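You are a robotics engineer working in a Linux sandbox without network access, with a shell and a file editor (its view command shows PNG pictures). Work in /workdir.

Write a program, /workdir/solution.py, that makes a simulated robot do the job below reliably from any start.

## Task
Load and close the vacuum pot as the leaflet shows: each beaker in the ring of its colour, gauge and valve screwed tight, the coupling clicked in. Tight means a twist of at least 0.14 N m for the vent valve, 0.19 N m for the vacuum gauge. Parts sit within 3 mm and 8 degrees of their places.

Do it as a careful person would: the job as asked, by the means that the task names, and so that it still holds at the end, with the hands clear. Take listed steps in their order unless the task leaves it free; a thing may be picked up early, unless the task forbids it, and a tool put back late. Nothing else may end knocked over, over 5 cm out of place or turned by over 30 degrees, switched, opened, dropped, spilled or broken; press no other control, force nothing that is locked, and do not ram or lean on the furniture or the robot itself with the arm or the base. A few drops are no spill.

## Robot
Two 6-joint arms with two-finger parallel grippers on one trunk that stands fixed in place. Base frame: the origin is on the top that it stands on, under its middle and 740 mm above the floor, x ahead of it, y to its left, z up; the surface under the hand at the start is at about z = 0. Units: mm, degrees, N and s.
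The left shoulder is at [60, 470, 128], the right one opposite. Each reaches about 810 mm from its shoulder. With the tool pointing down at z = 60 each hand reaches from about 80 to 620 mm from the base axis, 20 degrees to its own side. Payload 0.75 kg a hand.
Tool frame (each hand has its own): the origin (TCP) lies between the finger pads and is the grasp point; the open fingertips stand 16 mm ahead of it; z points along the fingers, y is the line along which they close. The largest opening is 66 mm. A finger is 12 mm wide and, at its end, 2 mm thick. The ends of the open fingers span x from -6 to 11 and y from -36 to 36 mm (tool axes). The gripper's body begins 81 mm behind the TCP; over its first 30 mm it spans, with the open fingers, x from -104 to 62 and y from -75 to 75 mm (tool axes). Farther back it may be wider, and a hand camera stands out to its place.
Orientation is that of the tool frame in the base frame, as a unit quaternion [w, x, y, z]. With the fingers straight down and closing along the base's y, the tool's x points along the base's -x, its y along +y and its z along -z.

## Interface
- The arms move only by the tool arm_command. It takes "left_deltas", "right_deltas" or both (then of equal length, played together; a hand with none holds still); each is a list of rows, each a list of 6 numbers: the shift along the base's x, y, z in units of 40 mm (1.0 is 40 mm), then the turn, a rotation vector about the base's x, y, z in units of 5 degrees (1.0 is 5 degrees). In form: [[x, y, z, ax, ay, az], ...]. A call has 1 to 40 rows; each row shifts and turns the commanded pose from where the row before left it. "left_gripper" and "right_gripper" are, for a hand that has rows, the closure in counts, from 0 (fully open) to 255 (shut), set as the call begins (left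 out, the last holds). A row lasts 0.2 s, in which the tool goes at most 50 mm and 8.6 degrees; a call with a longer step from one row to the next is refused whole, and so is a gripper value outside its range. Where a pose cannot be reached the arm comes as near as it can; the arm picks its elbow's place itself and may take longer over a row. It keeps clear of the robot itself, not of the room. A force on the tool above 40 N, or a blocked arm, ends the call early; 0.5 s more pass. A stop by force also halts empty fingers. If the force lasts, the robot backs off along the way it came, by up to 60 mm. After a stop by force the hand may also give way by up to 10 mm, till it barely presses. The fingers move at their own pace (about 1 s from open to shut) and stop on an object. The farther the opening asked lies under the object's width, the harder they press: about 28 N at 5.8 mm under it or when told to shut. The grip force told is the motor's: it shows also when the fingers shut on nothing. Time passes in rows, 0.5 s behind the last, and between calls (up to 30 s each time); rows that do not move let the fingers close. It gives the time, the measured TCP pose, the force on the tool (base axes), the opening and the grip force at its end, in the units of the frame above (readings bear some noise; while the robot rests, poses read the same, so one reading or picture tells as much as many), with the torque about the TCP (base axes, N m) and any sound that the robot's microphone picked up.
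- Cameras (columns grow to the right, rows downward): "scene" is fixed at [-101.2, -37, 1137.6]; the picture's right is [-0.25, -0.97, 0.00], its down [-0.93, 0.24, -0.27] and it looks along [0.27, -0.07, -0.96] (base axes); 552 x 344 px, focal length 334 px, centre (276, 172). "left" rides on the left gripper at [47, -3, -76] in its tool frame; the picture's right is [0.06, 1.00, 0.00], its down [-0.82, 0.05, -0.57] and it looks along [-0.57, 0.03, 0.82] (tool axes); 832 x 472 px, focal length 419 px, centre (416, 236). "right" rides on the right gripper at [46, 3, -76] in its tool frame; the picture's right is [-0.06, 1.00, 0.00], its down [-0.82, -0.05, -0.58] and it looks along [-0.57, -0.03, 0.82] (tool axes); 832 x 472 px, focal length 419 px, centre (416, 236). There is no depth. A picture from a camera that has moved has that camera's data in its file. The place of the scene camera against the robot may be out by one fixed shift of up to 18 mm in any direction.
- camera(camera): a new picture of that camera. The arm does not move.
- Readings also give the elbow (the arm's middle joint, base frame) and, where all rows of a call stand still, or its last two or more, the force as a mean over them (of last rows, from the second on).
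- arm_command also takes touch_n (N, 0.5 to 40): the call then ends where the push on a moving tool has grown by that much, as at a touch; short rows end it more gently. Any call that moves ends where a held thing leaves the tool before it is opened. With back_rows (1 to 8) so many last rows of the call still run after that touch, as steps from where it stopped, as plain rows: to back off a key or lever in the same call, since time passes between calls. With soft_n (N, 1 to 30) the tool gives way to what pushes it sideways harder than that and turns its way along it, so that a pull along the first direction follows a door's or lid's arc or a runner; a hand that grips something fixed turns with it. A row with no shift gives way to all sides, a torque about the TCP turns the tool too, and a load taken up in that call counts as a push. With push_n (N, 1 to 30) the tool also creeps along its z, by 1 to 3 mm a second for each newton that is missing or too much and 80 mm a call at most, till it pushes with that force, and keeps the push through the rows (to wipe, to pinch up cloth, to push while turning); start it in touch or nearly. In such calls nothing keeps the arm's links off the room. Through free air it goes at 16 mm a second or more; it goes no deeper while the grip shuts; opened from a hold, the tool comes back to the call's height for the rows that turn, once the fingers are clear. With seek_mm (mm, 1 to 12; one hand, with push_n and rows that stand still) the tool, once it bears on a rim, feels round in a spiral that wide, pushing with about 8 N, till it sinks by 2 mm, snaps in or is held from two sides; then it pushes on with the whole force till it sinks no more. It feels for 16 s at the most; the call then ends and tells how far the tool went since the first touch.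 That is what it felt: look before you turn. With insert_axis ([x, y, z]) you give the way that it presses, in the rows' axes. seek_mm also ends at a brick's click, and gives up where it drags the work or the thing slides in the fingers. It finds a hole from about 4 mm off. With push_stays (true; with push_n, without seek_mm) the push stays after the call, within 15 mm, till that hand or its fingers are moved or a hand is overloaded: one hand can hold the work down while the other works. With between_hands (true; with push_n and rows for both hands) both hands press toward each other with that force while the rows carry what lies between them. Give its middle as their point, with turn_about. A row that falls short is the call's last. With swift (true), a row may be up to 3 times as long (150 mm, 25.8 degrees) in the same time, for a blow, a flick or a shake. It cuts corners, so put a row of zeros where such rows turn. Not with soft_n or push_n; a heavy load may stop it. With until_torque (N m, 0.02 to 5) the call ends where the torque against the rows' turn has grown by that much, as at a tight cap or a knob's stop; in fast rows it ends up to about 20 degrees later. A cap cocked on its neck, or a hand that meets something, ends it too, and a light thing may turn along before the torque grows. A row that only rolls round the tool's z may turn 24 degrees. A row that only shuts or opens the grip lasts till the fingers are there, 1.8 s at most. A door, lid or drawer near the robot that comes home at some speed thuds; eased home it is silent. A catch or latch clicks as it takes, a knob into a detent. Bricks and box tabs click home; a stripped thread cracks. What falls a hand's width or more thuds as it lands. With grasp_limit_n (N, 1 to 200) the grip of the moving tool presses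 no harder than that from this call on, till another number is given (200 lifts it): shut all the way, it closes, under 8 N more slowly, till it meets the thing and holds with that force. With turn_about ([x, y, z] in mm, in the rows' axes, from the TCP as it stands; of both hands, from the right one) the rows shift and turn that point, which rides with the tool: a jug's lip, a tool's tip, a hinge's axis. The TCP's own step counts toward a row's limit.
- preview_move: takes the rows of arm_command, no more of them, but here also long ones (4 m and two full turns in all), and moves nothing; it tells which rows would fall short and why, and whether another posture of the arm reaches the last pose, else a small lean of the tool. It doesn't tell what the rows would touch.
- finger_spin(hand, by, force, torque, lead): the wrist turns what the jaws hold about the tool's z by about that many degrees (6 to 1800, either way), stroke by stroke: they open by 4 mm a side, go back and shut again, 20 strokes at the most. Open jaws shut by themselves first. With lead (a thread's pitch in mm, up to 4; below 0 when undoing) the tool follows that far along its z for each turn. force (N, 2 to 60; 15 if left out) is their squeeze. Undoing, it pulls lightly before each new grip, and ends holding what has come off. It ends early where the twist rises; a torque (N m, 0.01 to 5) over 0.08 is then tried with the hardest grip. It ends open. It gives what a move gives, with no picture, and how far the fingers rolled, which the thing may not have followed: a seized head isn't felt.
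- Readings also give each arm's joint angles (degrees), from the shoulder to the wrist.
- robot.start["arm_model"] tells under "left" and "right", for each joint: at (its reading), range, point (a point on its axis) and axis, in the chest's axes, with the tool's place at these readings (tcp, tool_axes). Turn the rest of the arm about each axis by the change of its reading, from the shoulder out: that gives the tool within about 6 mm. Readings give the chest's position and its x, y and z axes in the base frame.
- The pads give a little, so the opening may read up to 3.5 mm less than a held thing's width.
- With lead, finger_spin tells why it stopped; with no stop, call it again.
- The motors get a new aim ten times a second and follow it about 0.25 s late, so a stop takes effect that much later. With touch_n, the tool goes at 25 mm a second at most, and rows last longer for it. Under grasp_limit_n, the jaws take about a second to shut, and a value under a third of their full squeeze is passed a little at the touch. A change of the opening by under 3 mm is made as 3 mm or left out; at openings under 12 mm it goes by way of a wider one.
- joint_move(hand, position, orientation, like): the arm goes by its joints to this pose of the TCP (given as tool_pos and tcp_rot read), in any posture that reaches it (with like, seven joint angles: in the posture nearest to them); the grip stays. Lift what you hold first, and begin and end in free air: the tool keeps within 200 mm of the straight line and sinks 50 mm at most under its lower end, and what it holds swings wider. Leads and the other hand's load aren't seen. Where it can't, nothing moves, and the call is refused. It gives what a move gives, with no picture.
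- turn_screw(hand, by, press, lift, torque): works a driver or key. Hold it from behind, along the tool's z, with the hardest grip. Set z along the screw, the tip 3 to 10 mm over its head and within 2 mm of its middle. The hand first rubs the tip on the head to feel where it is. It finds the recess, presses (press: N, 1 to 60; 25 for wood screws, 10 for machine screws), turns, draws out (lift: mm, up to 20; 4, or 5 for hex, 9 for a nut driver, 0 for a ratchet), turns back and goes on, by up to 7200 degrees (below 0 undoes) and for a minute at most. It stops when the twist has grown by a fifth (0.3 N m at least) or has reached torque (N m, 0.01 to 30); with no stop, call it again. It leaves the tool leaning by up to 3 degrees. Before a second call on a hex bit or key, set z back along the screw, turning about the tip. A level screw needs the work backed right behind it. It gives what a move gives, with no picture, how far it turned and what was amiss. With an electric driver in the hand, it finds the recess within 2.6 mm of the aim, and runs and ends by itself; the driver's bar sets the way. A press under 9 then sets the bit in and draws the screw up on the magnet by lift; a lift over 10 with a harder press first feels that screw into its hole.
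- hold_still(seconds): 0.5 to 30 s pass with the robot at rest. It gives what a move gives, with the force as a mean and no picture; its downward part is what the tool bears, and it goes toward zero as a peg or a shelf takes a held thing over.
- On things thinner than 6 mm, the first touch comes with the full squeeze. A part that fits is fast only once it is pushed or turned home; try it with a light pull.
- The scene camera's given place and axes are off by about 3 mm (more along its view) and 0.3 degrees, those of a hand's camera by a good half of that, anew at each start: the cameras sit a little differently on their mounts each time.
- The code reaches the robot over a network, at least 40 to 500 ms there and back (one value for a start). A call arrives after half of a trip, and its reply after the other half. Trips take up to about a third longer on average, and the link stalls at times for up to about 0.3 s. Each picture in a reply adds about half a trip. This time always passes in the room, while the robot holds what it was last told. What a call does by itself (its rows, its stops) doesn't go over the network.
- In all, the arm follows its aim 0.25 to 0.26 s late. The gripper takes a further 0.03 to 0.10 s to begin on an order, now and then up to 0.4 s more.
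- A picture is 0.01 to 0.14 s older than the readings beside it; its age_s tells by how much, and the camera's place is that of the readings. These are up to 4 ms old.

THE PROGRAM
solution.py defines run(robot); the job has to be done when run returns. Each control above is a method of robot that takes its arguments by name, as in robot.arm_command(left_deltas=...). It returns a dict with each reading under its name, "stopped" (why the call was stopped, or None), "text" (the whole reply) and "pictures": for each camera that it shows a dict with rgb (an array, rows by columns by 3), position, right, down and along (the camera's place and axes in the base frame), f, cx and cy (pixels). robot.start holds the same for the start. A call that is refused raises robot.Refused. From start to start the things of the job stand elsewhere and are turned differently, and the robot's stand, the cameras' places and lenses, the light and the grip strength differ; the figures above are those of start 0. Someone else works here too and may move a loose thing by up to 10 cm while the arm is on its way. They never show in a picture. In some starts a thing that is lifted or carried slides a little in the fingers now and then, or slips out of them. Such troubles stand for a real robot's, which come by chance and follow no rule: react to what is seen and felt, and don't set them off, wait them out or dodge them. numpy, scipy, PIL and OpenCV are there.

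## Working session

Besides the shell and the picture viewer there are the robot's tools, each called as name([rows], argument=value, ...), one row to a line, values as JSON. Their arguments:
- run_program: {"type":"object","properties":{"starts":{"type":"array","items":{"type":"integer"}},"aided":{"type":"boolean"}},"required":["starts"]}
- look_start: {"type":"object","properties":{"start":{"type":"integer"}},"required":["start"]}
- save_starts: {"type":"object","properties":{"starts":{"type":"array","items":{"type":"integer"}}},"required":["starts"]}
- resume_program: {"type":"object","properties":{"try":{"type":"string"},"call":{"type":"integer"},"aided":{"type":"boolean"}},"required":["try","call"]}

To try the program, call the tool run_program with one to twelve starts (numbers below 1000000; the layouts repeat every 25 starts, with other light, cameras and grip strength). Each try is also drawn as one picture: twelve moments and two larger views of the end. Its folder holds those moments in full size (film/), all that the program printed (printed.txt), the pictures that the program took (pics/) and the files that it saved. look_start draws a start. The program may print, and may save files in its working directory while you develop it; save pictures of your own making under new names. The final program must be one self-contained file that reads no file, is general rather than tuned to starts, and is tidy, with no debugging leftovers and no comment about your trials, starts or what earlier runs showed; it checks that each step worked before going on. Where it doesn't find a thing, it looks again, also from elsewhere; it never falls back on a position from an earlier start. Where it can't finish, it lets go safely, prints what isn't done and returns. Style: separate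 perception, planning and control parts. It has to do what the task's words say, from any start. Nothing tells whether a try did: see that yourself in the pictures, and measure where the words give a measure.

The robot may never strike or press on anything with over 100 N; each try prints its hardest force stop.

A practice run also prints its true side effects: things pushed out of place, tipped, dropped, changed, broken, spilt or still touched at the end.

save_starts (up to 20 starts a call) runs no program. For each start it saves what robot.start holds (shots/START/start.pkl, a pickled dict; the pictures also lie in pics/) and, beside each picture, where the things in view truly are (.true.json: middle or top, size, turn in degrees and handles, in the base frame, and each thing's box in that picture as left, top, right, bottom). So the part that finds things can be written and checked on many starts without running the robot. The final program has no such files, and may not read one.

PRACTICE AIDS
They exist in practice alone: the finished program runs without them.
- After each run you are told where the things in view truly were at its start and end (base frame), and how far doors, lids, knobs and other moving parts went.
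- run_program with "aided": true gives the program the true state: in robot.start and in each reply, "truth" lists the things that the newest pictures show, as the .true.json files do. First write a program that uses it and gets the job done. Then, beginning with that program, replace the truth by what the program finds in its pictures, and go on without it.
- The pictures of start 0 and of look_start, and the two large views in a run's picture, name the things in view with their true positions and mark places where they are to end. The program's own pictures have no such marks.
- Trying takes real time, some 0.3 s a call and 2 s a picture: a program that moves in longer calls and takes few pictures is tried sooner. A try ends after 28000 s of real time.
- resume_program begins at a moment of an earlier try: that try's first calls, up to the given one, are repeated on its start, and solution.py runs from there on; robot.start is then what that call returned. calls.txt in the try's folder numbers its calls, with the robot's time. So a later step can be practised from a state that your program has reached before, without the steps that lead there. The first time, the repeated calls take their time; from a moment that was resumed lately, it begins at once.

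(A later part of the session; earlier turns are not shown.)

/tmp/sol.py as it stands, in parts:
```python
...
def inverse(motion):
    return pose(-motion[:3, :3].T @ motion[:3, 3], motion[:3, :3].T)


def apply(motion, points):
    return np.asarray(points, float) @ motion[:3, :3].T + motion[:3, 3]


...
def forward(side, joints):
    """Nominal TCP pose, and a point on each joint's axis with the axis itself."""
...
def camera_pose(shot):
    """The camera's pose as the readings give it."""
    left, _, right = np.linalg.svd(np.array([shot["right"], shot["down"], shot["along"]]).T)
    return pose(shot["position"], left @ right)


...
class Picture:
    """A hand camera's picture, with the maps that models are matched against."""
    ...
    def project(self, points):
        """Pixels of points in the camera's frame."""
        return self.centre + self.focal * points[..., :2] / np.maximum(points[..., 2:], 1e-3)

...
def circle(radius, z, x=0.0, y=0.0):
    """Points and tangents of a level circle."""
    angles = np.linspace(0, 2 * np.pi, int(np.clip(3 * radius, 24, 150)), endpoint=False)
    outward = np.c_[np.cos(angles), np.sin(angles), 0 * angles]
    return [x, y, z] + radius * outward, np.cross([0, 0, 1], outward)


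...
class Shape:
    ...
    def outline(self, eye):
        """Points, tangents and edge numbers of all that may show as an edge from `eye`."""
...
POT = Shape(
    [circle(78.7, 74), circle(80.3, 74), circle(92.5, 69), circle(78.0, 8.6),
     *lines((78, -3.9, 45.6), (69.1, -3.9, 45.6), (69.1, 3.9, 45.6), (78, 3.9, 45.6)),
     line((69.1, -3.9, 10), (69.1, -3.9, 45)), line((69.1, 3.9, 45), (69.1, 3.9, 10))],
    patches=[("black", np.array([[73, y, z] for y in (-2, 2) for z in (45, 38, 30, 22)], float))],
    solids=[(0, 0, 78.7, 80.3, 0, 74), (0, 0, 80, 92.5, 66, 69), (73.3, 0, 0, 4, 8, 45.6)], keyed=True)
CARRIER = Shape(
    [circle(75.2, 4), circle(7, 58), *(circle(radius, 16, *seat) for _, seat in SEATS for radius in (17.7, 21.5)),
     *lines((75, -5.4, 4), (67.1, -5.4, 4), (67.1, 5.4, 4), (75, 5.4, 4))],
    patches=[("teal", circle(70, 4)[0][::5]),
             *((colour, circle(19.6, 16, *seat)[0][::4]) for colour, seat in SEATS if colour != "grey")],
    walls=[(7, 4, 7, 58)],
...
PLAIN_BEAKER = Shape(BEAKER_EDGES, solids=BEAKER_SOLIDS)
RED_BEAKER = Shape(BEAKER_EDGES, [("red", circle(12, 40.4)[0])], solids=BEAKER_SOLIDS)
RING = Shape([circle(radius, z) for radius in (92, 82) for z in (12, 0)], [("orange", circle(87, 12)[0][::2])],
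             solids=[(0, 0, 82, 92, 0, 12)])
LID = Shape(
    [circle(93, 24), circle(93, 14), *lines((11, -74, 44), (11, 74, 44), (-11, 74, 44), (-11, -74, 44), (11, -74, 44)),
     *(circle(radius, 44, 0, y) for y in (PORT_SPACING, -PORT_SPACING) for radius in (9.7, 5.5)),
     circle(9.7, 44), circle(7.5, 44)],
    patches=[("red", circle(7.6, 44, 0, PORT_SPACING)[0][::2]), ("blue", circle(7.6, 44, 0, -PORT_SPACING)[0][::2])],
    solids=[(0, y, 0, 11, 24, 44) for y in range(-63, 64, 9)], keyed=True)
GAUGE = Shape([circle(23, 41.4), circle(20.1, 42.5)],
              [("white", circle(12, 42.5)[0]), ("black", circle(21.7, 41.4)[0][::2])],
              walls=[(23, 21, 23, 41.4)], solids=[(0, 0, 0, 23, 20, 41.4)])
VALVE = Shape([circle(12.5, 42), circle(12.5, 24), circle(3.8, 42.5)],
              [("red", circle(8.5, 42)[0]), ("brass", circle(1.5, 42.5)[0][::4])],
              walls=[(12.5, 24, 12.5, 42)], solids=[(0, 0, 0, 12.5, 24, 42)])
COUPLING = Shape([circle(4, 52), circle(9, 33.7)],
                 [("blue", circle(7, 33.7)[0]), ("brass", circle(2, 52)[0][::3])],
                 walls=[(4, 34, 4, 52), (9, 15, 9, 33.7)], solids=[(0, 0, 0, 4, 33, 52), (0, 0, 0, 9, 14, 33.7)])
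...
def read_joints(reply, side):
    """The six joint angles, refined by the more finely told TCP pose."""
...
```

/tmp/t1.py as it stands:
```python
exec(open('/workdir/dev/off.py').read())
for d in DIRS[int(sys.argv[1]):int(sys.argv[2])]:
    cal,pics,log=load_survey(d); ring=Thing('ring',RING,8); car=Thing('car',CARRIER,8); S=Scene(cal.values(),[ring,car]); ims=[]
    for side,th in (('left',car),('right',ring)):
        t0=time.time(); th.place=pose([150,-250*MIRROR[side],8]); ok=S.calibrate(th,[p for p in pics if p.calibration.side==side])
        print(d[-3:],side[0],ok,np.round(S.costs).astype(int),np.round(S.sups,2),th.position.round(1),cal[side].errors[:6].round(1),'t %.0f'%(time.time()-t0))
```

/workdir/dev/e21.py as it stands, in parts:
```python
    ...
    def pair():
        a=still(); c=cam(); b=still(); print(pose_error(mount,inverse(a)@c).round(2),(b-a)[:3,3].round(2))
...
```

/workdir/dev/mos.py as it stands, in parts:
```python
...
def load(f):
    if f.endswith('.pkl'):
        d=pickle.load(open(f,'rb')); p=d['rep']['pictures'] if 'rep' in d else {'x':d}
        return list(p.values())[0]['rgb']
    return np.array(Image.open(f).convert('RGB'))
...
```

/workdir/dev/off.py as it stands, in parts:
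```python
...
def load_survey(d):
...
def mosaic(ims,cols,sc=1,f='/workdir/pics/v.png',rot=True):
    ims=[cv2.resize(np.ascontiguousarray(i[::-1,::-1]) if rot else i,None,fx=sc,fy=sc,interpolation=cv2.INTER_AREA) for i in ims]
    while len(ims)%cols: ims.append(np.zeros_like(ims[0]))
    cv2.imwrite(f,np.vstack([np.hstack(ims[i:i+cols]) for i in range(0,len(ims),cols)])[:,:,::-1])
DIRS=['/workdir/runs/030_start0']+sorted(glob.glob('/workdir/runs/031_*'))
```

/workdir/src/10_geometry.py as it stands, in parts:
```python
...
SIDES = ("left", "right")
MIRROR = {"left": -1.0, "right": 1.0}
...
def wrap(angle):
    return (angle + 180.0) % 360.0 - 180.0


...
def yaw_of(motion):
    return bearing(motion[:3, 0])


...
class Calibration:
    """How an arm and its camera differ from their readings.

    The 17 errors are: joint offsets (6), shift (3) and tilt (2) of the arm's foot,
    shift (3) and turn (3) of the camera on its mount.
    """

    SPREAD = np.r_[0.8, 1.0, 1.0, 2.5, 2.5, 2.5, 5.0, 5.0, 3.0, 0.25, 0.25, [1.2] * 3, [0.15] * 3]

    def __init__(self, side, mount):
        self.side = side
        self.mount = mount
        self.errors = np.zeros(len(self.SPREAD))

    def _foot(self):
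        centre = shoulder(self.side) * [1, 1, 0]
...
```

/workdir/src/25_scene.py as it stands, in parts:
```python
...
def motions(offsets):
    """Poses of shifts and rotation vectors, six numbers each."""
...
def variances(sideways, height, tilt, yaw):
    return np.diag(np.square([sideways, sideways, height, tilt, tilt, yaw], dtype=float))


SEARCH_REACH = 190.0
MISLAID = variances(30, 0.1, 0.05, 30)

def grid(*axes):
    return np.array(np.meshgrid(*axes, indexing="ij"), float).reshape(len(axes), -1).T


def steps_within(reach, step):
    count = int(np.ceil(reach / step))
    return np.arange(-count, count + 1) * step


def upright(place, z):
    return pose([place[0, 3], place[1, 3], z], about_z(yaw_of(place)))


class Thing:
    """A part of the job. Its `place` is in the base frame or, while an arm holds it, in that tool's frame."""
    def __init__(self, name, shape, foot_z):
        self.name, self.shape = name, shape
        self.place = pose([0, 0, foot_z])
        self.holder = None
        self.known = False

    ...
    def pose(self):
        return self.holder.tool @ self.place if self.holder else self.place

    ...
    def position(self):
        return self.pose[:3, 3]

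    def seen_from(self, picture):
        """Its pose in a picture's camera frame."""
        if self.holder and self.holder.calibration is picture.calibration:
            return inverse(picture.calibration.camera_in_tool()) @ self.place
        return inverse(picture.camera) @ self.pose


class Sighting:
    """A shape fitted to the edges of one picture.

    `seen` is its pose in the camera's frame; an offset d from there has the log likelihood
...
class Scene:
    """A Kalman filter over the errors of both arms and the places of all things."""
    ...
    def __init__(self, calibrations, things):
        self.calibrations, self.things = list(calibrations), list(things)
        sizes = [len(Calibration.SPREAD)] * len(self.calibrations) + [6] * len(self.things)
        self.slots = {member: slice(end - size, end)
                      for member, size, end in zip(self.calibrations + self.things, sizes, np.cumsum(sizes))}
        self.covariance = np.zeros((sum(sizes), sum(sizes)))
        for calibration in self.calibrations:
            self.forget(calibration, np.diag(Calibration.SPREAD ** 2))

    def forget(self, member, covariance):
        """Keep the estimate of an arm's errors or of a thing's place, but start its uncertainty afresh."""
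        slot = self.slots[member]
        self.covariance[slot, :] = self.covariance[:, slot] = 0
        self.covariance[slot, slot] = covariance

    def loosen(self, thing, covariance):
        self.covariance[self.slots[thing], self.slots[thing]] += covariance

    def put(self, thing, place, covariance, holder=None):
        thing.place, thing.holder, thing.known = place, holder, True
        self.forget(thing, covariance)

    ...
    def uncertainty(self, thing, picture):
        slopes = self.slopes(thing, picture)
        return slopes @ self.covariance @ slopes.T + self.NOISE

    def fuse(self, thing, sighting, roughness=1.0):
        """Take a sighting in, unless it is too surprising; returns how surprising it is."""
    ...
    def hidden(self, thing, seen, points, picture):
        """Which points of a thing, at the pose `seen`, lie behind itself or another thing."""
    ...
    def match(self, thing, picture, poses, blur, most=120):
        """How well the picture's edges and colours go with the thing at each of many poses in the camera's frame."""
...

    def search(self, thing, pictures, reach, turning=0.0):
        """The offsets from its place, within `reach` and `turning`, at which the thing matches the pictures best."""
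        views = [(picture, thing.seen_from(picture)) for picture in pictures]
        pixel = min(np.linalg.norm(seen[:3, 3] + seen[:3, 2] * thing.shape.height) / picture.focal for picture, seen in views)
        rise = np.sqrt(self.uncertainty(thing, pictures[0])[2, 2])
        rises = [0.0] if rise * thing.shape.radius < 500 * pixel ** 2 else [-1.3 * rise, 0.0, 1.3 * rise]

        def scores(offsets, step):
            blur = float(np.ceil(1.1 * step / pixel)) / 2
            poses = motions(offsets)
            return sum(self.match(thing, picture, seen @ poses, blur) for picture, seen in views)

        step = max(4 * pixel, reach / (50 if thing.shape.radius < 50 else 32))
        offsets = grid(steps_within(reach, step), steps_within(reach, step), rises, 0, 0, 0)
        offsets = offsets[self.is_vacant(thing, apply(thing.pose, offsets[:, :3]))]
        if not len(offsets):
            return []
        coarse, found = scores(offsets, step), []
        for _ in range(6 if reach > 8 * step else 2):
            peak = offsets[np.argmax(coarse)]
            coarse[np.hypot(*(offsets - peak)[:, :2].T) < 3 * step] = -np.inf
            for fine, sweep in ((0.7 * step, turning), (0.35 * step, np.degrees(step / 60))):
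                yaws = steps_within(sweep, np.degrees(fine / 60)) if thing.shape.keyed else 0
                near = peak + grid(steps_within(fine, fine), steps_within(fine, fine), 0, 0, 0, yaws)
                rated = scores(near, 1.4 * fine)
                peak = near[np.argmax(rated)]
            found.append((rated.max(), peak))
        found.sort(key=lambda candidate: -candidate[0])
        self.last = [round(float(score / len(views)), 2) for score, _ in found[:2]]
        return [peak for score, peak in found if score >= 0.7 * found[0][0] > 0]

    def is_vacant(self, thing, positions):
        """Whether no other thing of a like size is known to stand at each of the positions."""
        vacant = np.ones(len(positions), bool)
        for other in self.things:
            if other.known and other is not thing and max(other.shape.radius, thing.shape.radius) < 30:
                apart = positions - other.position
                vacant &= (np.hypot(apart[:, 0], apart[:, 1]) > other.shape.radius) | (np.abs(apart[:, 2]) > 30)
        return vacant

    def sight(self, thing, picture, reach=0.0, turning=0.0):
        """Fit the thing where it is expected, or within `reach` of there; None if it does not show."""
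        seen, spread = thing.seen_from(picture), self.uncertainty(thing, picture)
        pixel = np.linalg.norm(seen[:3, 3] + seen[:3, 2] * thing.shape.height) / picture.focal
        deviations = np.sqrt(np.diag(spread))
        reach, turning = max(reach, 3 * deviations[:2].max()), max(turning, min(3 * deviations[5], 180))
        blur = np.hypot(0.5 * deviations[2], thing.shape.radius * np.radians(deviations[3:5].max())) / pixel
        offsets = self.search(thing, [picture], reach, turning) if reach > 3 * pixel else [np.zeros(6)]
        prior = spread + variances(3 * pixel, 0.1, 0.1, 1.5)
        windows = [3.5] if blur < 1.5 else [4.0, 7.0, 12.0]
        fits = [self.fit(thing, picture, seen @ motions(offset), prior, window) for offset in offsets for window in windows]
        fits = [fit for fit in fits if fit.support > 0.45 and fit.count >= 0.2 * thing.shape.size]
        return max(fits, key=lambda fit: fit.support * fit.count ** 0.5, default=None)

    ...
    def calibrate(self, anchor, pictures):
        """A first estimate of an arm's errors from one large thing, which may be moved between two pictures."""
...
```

View /workdir/pics/v.png

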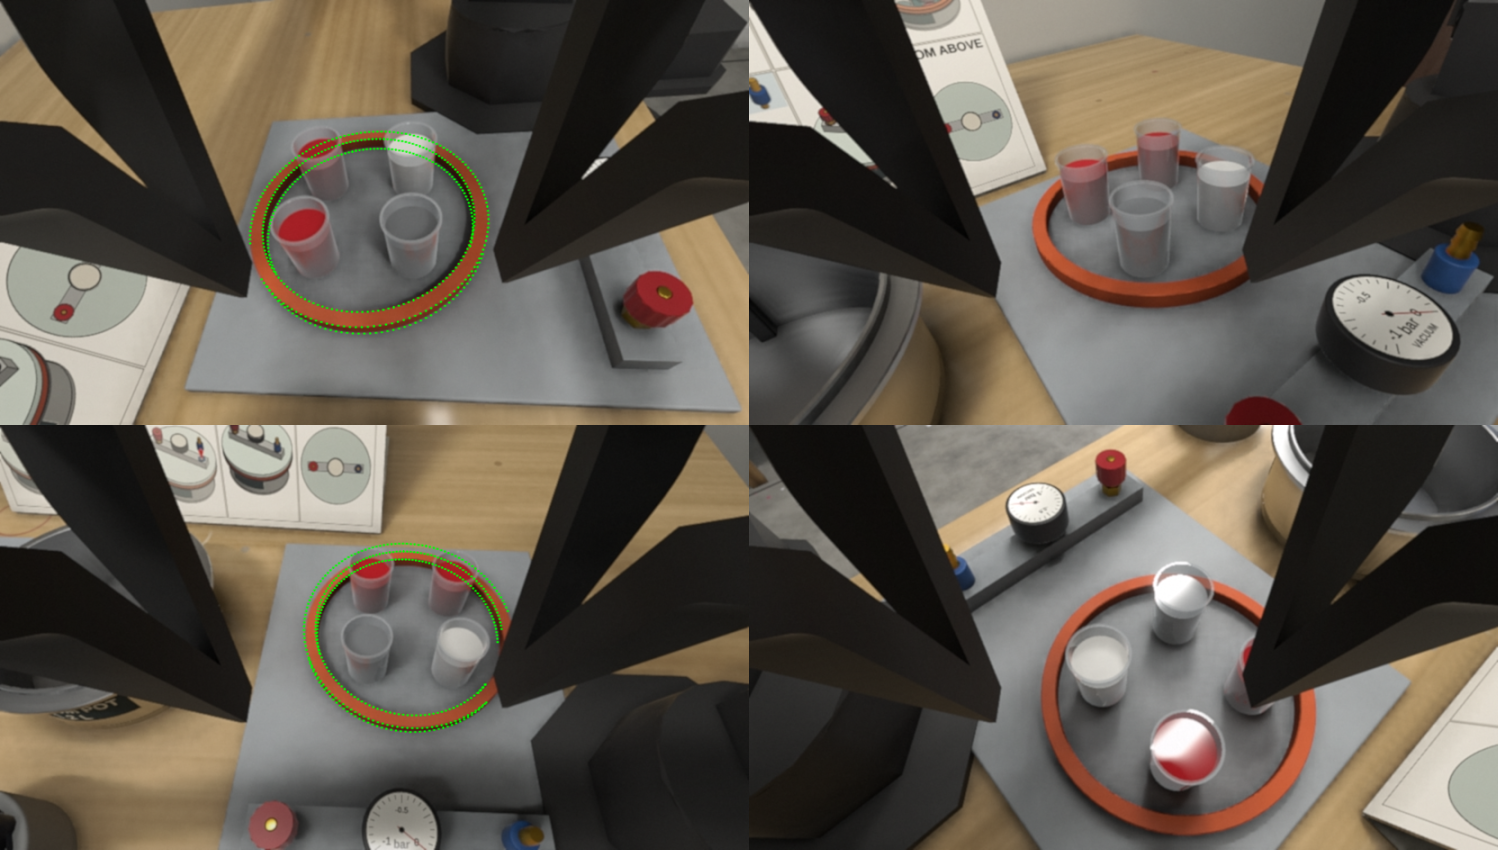

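```bash
cd /workdir; python3 - <<'E'
s=open('src/25_scene.py').read()
a=s.index("    def search("); b=s.index("    def is_vacant")
s=s[:a]+'''    def search(self, thing, pictures, reach, turning=0.0):
        """The offsets from its place, within `reach` and `turning`, at which the thing matches the pictures best."""
        views = [(picture, thing.seen_from(picture)) for picture in pictures]
        pixel = min(thing.pixel_size(picture) for picture in pictures)
        deviations = np.sqrt(np.diag(self.uncertainty(thing, pictures[0])))
        rise, tilt = deviations[2], deviations[3:5].max()
        rises = [0.0] if rise * thing.shape.radius < 500 * pixel ** 2 else [-1.3 * rise, 0.0, 1.3 * rise]

        def scores(offsets, step):
            blur, poses = float(np.ceil(1.1 * step / pixel)) / 2, motions(offsets)
            return sum(self.match(thing, picture, seen @ poses, blur) for picture, seen in views)

        def refine(peak):
            if thing.shape.keyed:
                near = peak + grid(*[steps_within(step / 2, step / 2)] * 2, 0, 0, 0, steps_within(turning, step))
                peak = near[np.argmax(scores(near, step))]
            for scale in (1.0, 0.7, 0.45, 0.3):
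                ray = inverse(views[0][1] @ motions(peak))[:3, 3]
                draws = scale * self.dice.normal(size=(200, 6)) * [step / 2, step / 2, rise, tilt, tilt, step * thing.shape.keyed]
                draws[:, :2] += draws[:, 2:3] * np.clip(ray[:2] / ray[2], -2, 2)
                near = peak + np.vstack([np.zeros(6), draws])
                rated = scores(near, max(scale * step, 2 * pixel))
                peak = near[np.argmax(rated)]
            return rated.max(), peak

        step = max(4 * pixel, reach / (50 if thing.shape.radius < 50 else 32))
        offsets = grid(steps_within(reach, step), steps_within(reach, step), rises, 0, 0, 0)
        offsets = offsets[self.is_vacant(thing, apply(thing.pose, offsets[:, :3]))]
        coarse, found = scores(offsets, step) if len(offsets) else np.zeros(1), []
        least = max(0.6 * coarse.max(), 0.02)
        while len(found) < 5 and coarse.max() > least:
            peak = offsets[np.argmax(coarse)]
            coarse[np.hypot(*(offsets - peak)[:, :2].T) < 2.5 * step] = -np.inf
            found.append(refine(peak))
        found.sort(key=lambda candidate: -candidate[0])
        self.last = [round(float(score / len(views)), 2) for score, _ in found[:3]]
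        return [peak for score, peak in found if score >= 0.8 * found[0][0]]

'''+s[b:]
s=s.replace('''        return inverse(picture.camera) @ self.pose
''','''        return inverse(picture.camera) @ self.pose

    def pixel_size(self, picture):
        """How many mm a pixel spans at its top."""
        return np.linalg.norm(apply(self.seen_from(picture), [0, 0, self.shape.height])) / picture.focal
''')
s=s.replace("        pixel = np.linalg.norm(seen[:3, 3] + seen[:3, 2] * thing.shape.height) / picture.focal\n","        pixel = thing.pixel_size(picture)\n")
s=s.replace("windows = [3.5] if blur < 1.5 else [4.0, 7.0, 12.0]","windows = [3.5] if blur < 1.5 else [3.5, 7.0]")
s=s.replace("        self.covariance = np.zeros((sum(sizes), sum(sizes)))\n","        self.covariance = np.zeros((sum(sizes), sum(sizes)))\n        self.dice = np.random.default_rng(0)\n")
open('src/25_scene.py','w').write(s)
E
python3 /tmp/t1.py 0 7 > /tmp/a & python3 /tmp/t1.py 7 13 > /tmp/b; wait; cat /tmp/a /tmp/b
```

```text
rt0 l True [12 19 17 20 17 20 20] [0.88 0.89 0.93 0.96 0.87 0.89 0.87] [ 84.7 187.6   8. ] [ 0.  -0.4  0.1 -1.6 -0.5  0.2] t 15
rt0 r True [ 5 13 13 13 13 13] [0.76 0.69 0.8  0.88 0.84 0.88] [ 209.7 -278.2    8. ] [ 0.   0.2 -0.3 -2.6 -1.9 -0.1] t 7
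101 l True [17 25 25 24 24 25 24] [0.87 0.91 0.92 0.96 0.85 0.9  0.88] [ 84.5 185.1   8. ] [-0.  -0.1 -0.1  2.4 -2.3 -4.8] t 14
101 r True [ 3 11 11 11 11 11] [0.75 0.67 0.81 0.87 0.78 0.83] [ 198.2 -272.2    8. ] [-0.  -0.2  0.2  2.2  0.  -1.1] t 6
102 l True [18 25 24 25 24 24 25] [0.88 0.87 0.97 0.97 0.88 0.94 0.94] [ 76.  173.4   8. ] [-0.  -0.2 -0.4 -0.3 -2.   5.7] t 15
102 r True [12 20 20 20 20] [0.79 0.8  0.89 0.82 0.79] [ 204.3 -284.3    8. ] [ 0.   0.2 -0.  -6.5 -0.5 -2.7] t 6
103 l True [13 20 21 21 20 20 20] [0.88 0.89 0.93 0.96 0.84 0.91 0.91] [ 61.5 186.8   8. ] [-0.2 -0.4  0.3  5.3 -0.4  0.7] t 14
103 r True [ 4 11 12 12 12 11] [0.7  0.66 0.8  0.85 0.82 0.85] [ 205.1 -275.7    8. ] [-0.  -0.1 -0.1  0.  -1.1  2. ] t 6
104 l True [12 19 19 20 19 19 19] [0.87 0.87 0.92 0.95 0.91 0.93 0.94] [ 57.8 184.4   8. ] [-0.  -0.3 -0.1  2.1  0.2 -1.3] t 13
104 r True [11 18 18 19 19 19] [0.8  0.69 0.83 0.84 0.86 0.88] [ 209.5 -265.8    8. ] [ 0.   0.1  0.2 -1.  -1.6  4.6] t 6
105 l True [14 19 20 21 20 19 19] [0.89 0.93 0.98 0.93 0.89 0.95 0.94] [ 57.9 174.7   8. ] [-0.1 -0.3  0.1  2.6  1.1 -2.7] t 14
105 r True [ 6 14 14 14 14 14] [0.79 0.73 0.83 0.83 0.83 0.88] [ 211.5 -268.5    8. ] [ 0.   0.1  0.2 -1.4 -0.1 -4.2] t 6
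106 l True [18 26 23 25 23 25 25] [0.82 0.89 0.93 0.96 0.87 0.87 0.83] [ 64.6 180.1   8. ] [-0.1  0.1 -0.2  1.5  2.5  0.5] t 14
106 r True [11 19 19 19 19 19] [0.78 0.71 0.83 0.87 0.85 0.87] [ 201.5 -279.2    8. ] [ 0.  -0.2  0.1 -2.5  0.3  2.6] t 6
107 l True [186  20  49  76 106 135 167] [0.88 0.9  0.93 0.89 0.92 0.89 0.88] [ 50.6 212.5   8. ] [-0.1 -0.1 -0.   2.   2.4 -1.3] t 15
107 r True [14 21 21 19 20 22] [0.78 0.62 0.81 0.89 0.77 0.82] [ 191.4 -268.6    8. ] [-0.1  0.2 -0.3  4.4  1.6 -0.5] t 7
108 l True [12 20 19 19 19 19 19] [0.86 0.89 0.92 0.96 0.86 0.88 0.9 ] [ 66.3 184.8   8. ] [-0.1 -0.   0.1  3.7  0.6 -0.5] t 14
108 r True [ 9 17 17 17 17 17] [0.78 0.69 0.83 0.81 0.86 0.9 ] [ 199.8 -264.2    8. ] [ 0.   0.1 -0.3 -0.7  1.8  1.9] t 6
109 l True [ 9 16 16 17 16 16 15] [0.85 0.86 0.95 0.96 0.86 0.88 0.91] [ 70.7 186.8   8. ] [ 0.   0.1  0.1 -1.9  1.1  1. ] t 14
109 r True [13 19 20 20 21 21] [0.77 0.65 0.82 0.87 0.78 0.85] [ 202.5 -270.1    8. ] [-0.1 -0.1 -0.2  3.4  1.4 -3.3] t 6
110 l True [13 20 20 20 19 18 19] [0.79 0.85 0.96 0.96 0.81 0.91 0.92] [ 70.1 175.2   8. ] [ 0.   0.4 -0.1 -1.7 -0.6  1. ] t 14
110 r True [ 5 12 13 13 13 12] [0.78 0.73 0.84 0.86 0.84 0.88] [ 206.7 -277.7    8. ] [ 0.   0.2 -0.2 -1.7 -1.3 -0. ] t 6
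111 l True [12 20 20 20 19 20 20] [0.88 0.91 0.94 0.96 0.85 0.9  0.89] [ 78.2 185.1   8. ] [ 0.  -0.  -0.6  0.4 -1.9  1.5] t 14
111 r True [ 9 16 16 16 17 16] [0.77 0.65 0.83 0.85 0.83 0.88] [ 211.1 -269.9    8. ] [ 0.   0.1 -0.5 -0.8  1.3  1.6] t 6
112 l True [ 9 16 16 16 15 16 16] [0.84 0.92 0.95 0.95 0.9  0.9  0.91] [ 61.4 184.2   8. ] [-0.1 -0.2  0.4  2.   1.6  1.2] t 14
112 r True [ 5 12 13 13 13 13] [0.78 0.73 0.82 0.89 0.86 0.9 ] [ 205.8 -278.     8. ] [-0.   0.4 -0.5 -1.1 -1.1 -0.6] t 6
```

```bash
cd /workdir; sed -i 's/SPREAD = np.r_\[0.8, 1.0, 1.0, 2.5, 2.5, 2.5,/SPREAD = np.r_[0.8, 0.8, 0.8, 3.0, 3.0, 3.0,/' src/10_geometry.py; cat >> src/25_scene.py <<'E'

    def discover(self, thing, pictures, reach, turning=180.0):
        """Look for a standing thing within `reach` of its place, in several pictures at once."""
        origin, known = thing.place, thing.known
        self.loosen(thing, variances(1.5, 0, 0, 1.5))
        for offset in self.search(thing, pictures, reach, turning):
            thing.place = upright(origin @ motions(offset), origin[2, 3])
            if any(self.sight(thing, picture) for picture in pictures):
                self.put(thing, thing.place, STANDING)
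                return True
        thing.place, thing.known = origin, known
        return False

    def reconcile(self, pictures, roughness):
        """Estimate everything afresh from pictures of standing things, starting from what is known so far."""
        things = [thing for thing in self.things if thing.known]
        sightings = [(thing, self.sight(thing, picture)) for picture in pictures for thing in things]
        sightings = sorted((pair for pair in sightings if pair[1]), key=lambda pair: -pair[1].support * pair[1].count)
        for calibration in self.calibrations:
            self.forget(calibration, np.diag(Calibration.SPREAD ** 2))
        for thing in things:
            self.put(thing, upright(thing.place, thing.foot_z), MISLAID)
        self.log = [(thing, sighting, self.fuse(thing, sighting, roughness)) for thing, sighting in sightings]
E
python3 - <<'E'
s=open('src/25_scene.py').read()
s=s.replace("MISLAID = ","STANDING = variances(2, 0.1, 0.05, 2)\nMISLAID = ")
s=s.replace("self.name, self.shape = name, shape","self.name, self.shape, self.foot_z = name, shape, foot_z")
open('src/25_scene.py','w').write(s)
E
cat >> dev/off.py <<'E'
TN={'pot':'vacuum pot','carrier':'beaker carrier','lid':'acrylic lid','ring':'sealing ring','red1':'red resin beaker','red2':'red resin beaker','pl1':'white resin beaker|grey resin beaker','pl2':'white resin beaker|grey resin beaker','gauge':'vacuum gauge','valve':'vent valve','coupling':'hose coupling'}
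def make_things(): return {n:Thing(n,s,z) for n,s,z in (('pot',POT,0),('carrier',CARRIER,8),('lid',LID,8),('ring',RING,8),('red1',RED_BEAKER,8),('red2',RED_BEAKER,8),('gauge',GAUGE,15),('valve',VALVE,15),('coupling',COUPLING,11),('pl1',PLAIN_BEAKER,8),('pl2',PLAIN_BEAKER,8))}
def truth_of(log):
    T={}
    for n,k,r in log:
        if n=='camera':
            for nm in set(t['name'] for t in r['truth']):
                ts=[t for t in r['truth'] if t['name']==nm]
                if len(ts)>=len(T.get(nm,[])): T[nm]=ts
    return T
def compare(T,tr):
    A=[];B=[];Y=[];N=[]
    for n,t in T.items():
        if not t.known: continue
        c=min((x for nm in TN[n].split('|') for x in tr[nm]),key=lambda x:np.hypot(*(np.array(x['centre'][:2])-t.position[:2]))); A.append(t.position[:2]);B.append(c['centre'][:2]);N.append(n);Y.append(wrap(yaw_of(t.pose)-c['yaw']-90) if t.shape.keyed else np.nan)
    A=np.array(A)@[1,1j];B=np.array(B)@[1,1j]; w=np.ones(len(A))
    for i in range(5):
        a,b=np.average(A,weights=w),np.average(B,weights=w); r=np.sum(w*(B-b)*np.conj(A-a)); r/=abs(r); e=(A-a)*r+b-B; w=1/(1+abs(e)**2)
    return {n:(x,y+np.degrees(np.angle(r))) for n,x,y in zip(N,e,Y)}
E
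cat > /tmp/t1.py <<'E'
exec(open('/workdir/dev/off.py').read())
for d in DIRS[int(sys.argv[1]):int(sys.argv[2])]:
    cal,pics,log=load_survey(d); T=make_things(); S=Scene(cal.values(),T.values()); t0=time.time(); out=''
    P={s:[p for p in pics if p.calibration.side==s] for s in SIDES}
    for side,th in (('left','carrier'),('right','ring')):
        T[th].place=pose([150,-250*MIRROR[side],8]); S.calibrate(T[th],P[side])
    for n,t in T.items():
        side='left' if n in('carrier','lid') else 'right'
        if n=='ring': continue
        if n!='carrier': S.put(t,pose([150,-250*MIRROR[side] if n!='pot' else 0,t.foot_z]),STANDING); t.known=False
        ok=S.discover(t,P[side],SEARCH_REACH if n!='carrier' else 5); out+=' %s%s%s'%(n[:3],'' if ok else '!!',S.last[:2])
    t1=time.time(); S.reconcile(pics,3); S.reconcile(pics,1)
    c=compare(T,truth_of(log)); print(d[-3:],'t %.0f %.0f'%(t1-t0,time.time()-t1),out.replace('0.','.').replace(', ','/')); print('    err',' '.join('%.1f'%abs(e)+('/%.1f'%y if y==y else '') for e,y in c.values()),'n',len(S.log),'rej',[(t.name,int(s)) for t,_,s in S.log if s>S.GATE],'med %.1f'%np.median([s for _,_,s in S.log]))
    pickle.dump(({s:cal[s].errors for s in SIDES},{n:t.place for n,t in T.items()},S.covariance),open(d+'/est.pkl','wb'))
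E
export OMP_NUM_THREADS=1 OPENBLAS_NUM_THREADS=1; python3 /tmp/t1.py 0 3 > /tmp/a & python3 /tmp/t1.py 7 10 > /tmp/b; wait; cat /tmp/a /tmp/b
```

```text
rt0 t 57 15  pot[.68/.67] car[.87/.87] lid[.89] red[.88/.87] red[.91/.91] gau[.49/.48] val[.38/.38] cou[.78/.78] pl1[.61] pl2[.52]
    err 0.1/157.9 0.6/0.1 0.4/0.2 0.1 0.1 0.1 0.0 0.2 0.4 0.1 0.1 n 70 rej [('gauge', 128), ('gauge', 90), ('coupling', 140), ('coupling', 108)] med 1.5
101 t 56 17  pot[.46] car[.91/.91] lid[.89] red[.31/.3] red[.91/.91] gau[.28/.27] val[.81] cou[.77/.72] pl1[.59] pl2[.49]
    err 0.1/156.9 0.5/-0.3 0.5/-0.4 0.1 0.1 0.1 0.3 0.2 0.2 0.1 0.1 n 78 rej [('gauge', 51), ('gauge', 38), ('coupling', 79), ('gauge', 114)] med 1.7
102 t 61 17  pot[.46] car[.8/.8] lid[.88] red[1.14/1.14] red[.84/.83] gau[1.17] val[1.22] cou[.72/.6] pl1[.56] pl2[.51]
    err 0.5/158.4 0.3/0.5 0.2/0.5 0.3 0.1 0.5 0.2 0.4 0.4 0.3 0.5 n 71 rej [('gauge', 226)] med 1.8
107 t 58 15  pot[.8/.67] car[.77/.77] lid[.85] red[.97/.97] red[.64/.62] gau[.37/.36] val[.97/.49] cou[.82/.81] pl1[.66] pl2[.44]
    err 0.3/161.4 0.3/-0.4 0.3/-0.0 0.1 0.0 0.1 0.1 0.1 0.0 0.1 0.1 n 68 rej [('pot', 104), ('pot', 281), ('pot', 122), ('gauge', 261), ('coupling', 105)] med 1.4
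108 t 58 18  pot[.24/.23] car[.83/.82] lid[.79] red[.86/.86] red[.26/.25] gau[.89/.88] val[1.24] cou[.84/.8] pl1[.61] pl2[.51]
    err 0.4/158.9 0.1/-0.1 0.4/-0.1 0.4 0.4 0.7 0.4 0.5 0.7 0.3 0.0 n 69 rej [('coupling', 46)] med 1.9
109 t 58 16  pot[.51/.51] car[.77/.77] lid[.84] red[.7/.7] red[.68/.67] gau[.41/.4] val[1.06] cou[.81/.81] pl1[.56] pl2[.45]
    err 0.2/145.9 0.2/0.1 0.3/0.1 0.4 0.3 0.4 0.3 0.2 0.2 0.3 0.5 n 69 rej [('gauge', 207)] med 1.5
```

```bash
cd /workdir; cat >> dev/off.py <<'E'
def load_est(d):
    cal,pics,log=load_survey(d); T=make_things(); S=Scene(cal.values(),T.values()); e,pl,C=pickle.load(open(d+'/est.pkl','rb')); S.covariance=C
    for s in SIDES: cal[s].errors[:]=e[s]
    for n,t in T.items(): t.place=pl[n]; t.known=True
    return cal,pics,log,T,S
def crop(S,t,p,size=300,margin=1.25,draw=True,seen=None):
    seen=t.seen_from(p) if seen is None else seen; pts,tg,num=t.shape.outline(inverse(seen)[:3,3]); h=S.hidden(t,seen,pts,p); u=p.project(apply(seen,pts[~h] if (~h).any() else pts))
    ua=p.project(apply(seen,np.vstack([pts,[0,0,0]]))); c=(ua.min(0)+ua.max(0))/2; r=max((ua.max(0)-ua.min(0)).max()/2*margin,20); k=size/2/r
    M=np.array([[k,0,size/2-k*c[0]],[0,k,size/2-k*c[1]]]); im=cv2.warpAffine(p.rgb,M,(size,size),flags=cv2.INTER_CUBIC); im=np.clip(im*230/max(np.percentile(im,99),60),0,255).astype(np.uint8)
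    if draw:
        for a,b in u*k+M[:,2]: cv2.circle(im,(int(a*16),int(b*16)),12,(0,255,0),-1,cv2.LINE_AA,4)
    return im
E
cat > /tmp/t2.py <<'E'
exec(open('/workdir/dev/off.py').read())
ims=[]
for n,ix in (('gauge',(9,14,15)),('coupling',(9,14,15)),('valve',(8,9,14)),('red1',(8,9,14))):
    for d in (DIRS[2],DIRS[8]):
        cal,pics,log,T,S=load_est(d)
        for i in ix: ims.append(crop(S,T[n],pics[i],280))
mosaic(ims,6)
E
python3 /tmp/t2.py
```

```text
(no output)
```

View /workdir/pics/v.png

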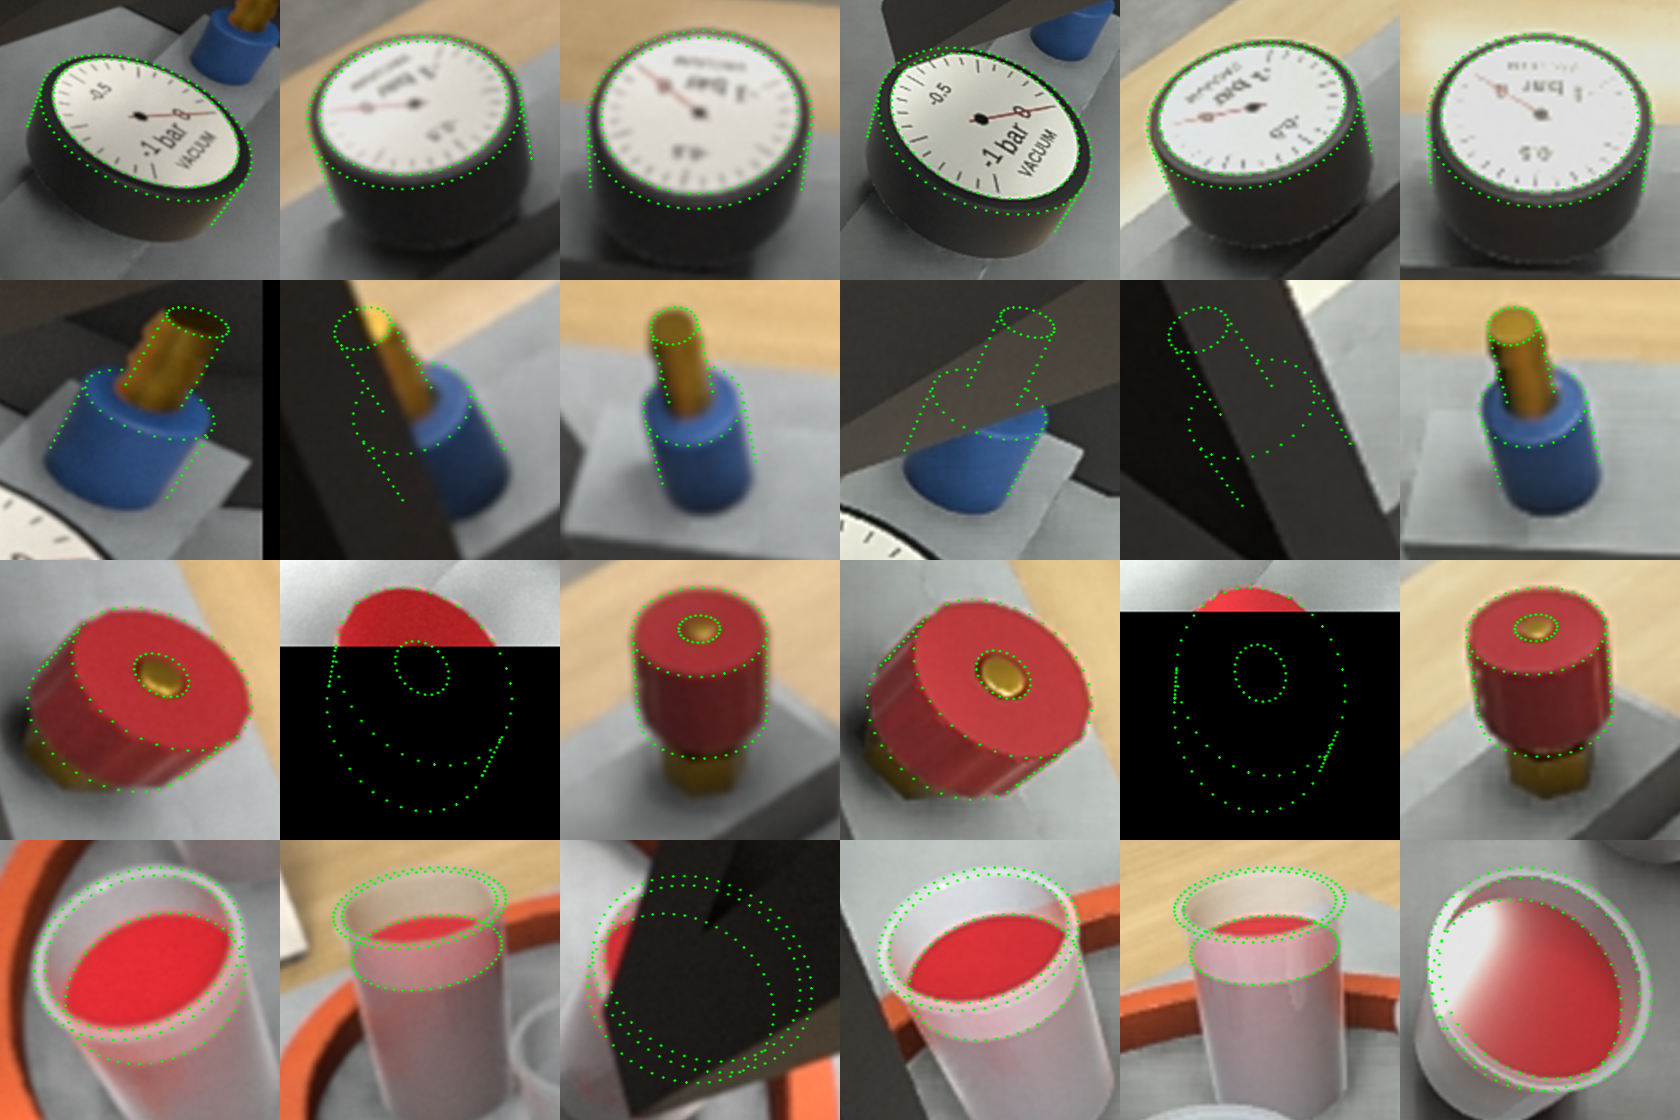

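```bash
cd /workdir; cat >> dev/off.py <<'E'
def load12(run):
    st=pickle.load(open('/workdir/shots/12/start.pkl','rb')); log=pickle.load(open(glob.glob('/workdir/runs/%03d_*'%run)[0]+'/log.pkl','rb'))
    cal={s:Calibration(s,inverse(forward(s,read_joints(st,s))[0])@camera_pose(st['pictures'][s])) for s in SIDES}
    pics=[];last=log[0][2]
    for i,(n,k,r) in enumerate(log):
        if 'left_tool_pos' in r: last=r
        if n=='camera' and k['camera']!='scene' and 'left_tool_pos' in last:
            s=k['camera']; p=Picture(r['pictures'][s],cal[s],last[s+'_gripper_width']); p.truth=r.get('truth'); p.last=last; p.i=i; pics.append(p)
    return cal,pics,log
E
cat > /tmp/t2.py <<'E'
exec(open('/workdir/dev/off.py').read())
for run in (13,16,17,18,20,28):
    cal,pics,log=load12(run); print(run,[(j,p.calibration.side[0],round(p.last['right_gripper_width']),round(p.last['right_tool_pos'][2])) for j,p in enumerate(pics)])
E
python3 /tmp/t2.py
```

```text
13 [(0, 'r', 66, 98), (1, 'r', 66, 53), (2, 'r', 45, 52), (3, 'r', 45, 199), (4, 'l', 45, 176), (5, 'r', 45, 176), (6, 'l', 45, 147), (7, 'r', 45, 147)]
16 []
17 []
18 [(0, 'r', 44, 76), (1, 'r', 24, 53), (2, 'r', 24, 199), (3, 'l', 24, 158), (4, 'r', 24, 158), (5, 'l', 24, 150), (6, 'r', 24, 150)]
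20 [(0, 'l', 24, 154), (1, 'r', 24, 154), (2, 'l', 24, 146), (3, 'r', 24, 146), (4, 'l', 36, 142), (5, 'r', 36, 142), (6, 'l', 40, 212), (7, 'r', 40, 212), (8, 'r', 40, 110)]
28 [(0, 'r', 40, 86), (1, 'r', 16, 44), (2, 'r', 16, 201), (3, 'l', 16, 149), (4, 'r', 16, 149), (5, 'l', 16, 153), (6, 'r', 16, 153), (7, 'l', 16, 152), (8, 'r', 16, 152), (9, 'l', 16, 150), (10, 'r', 16, 150), (11, 'l', 16, 150), (12, 'r', 16, 150)]
```

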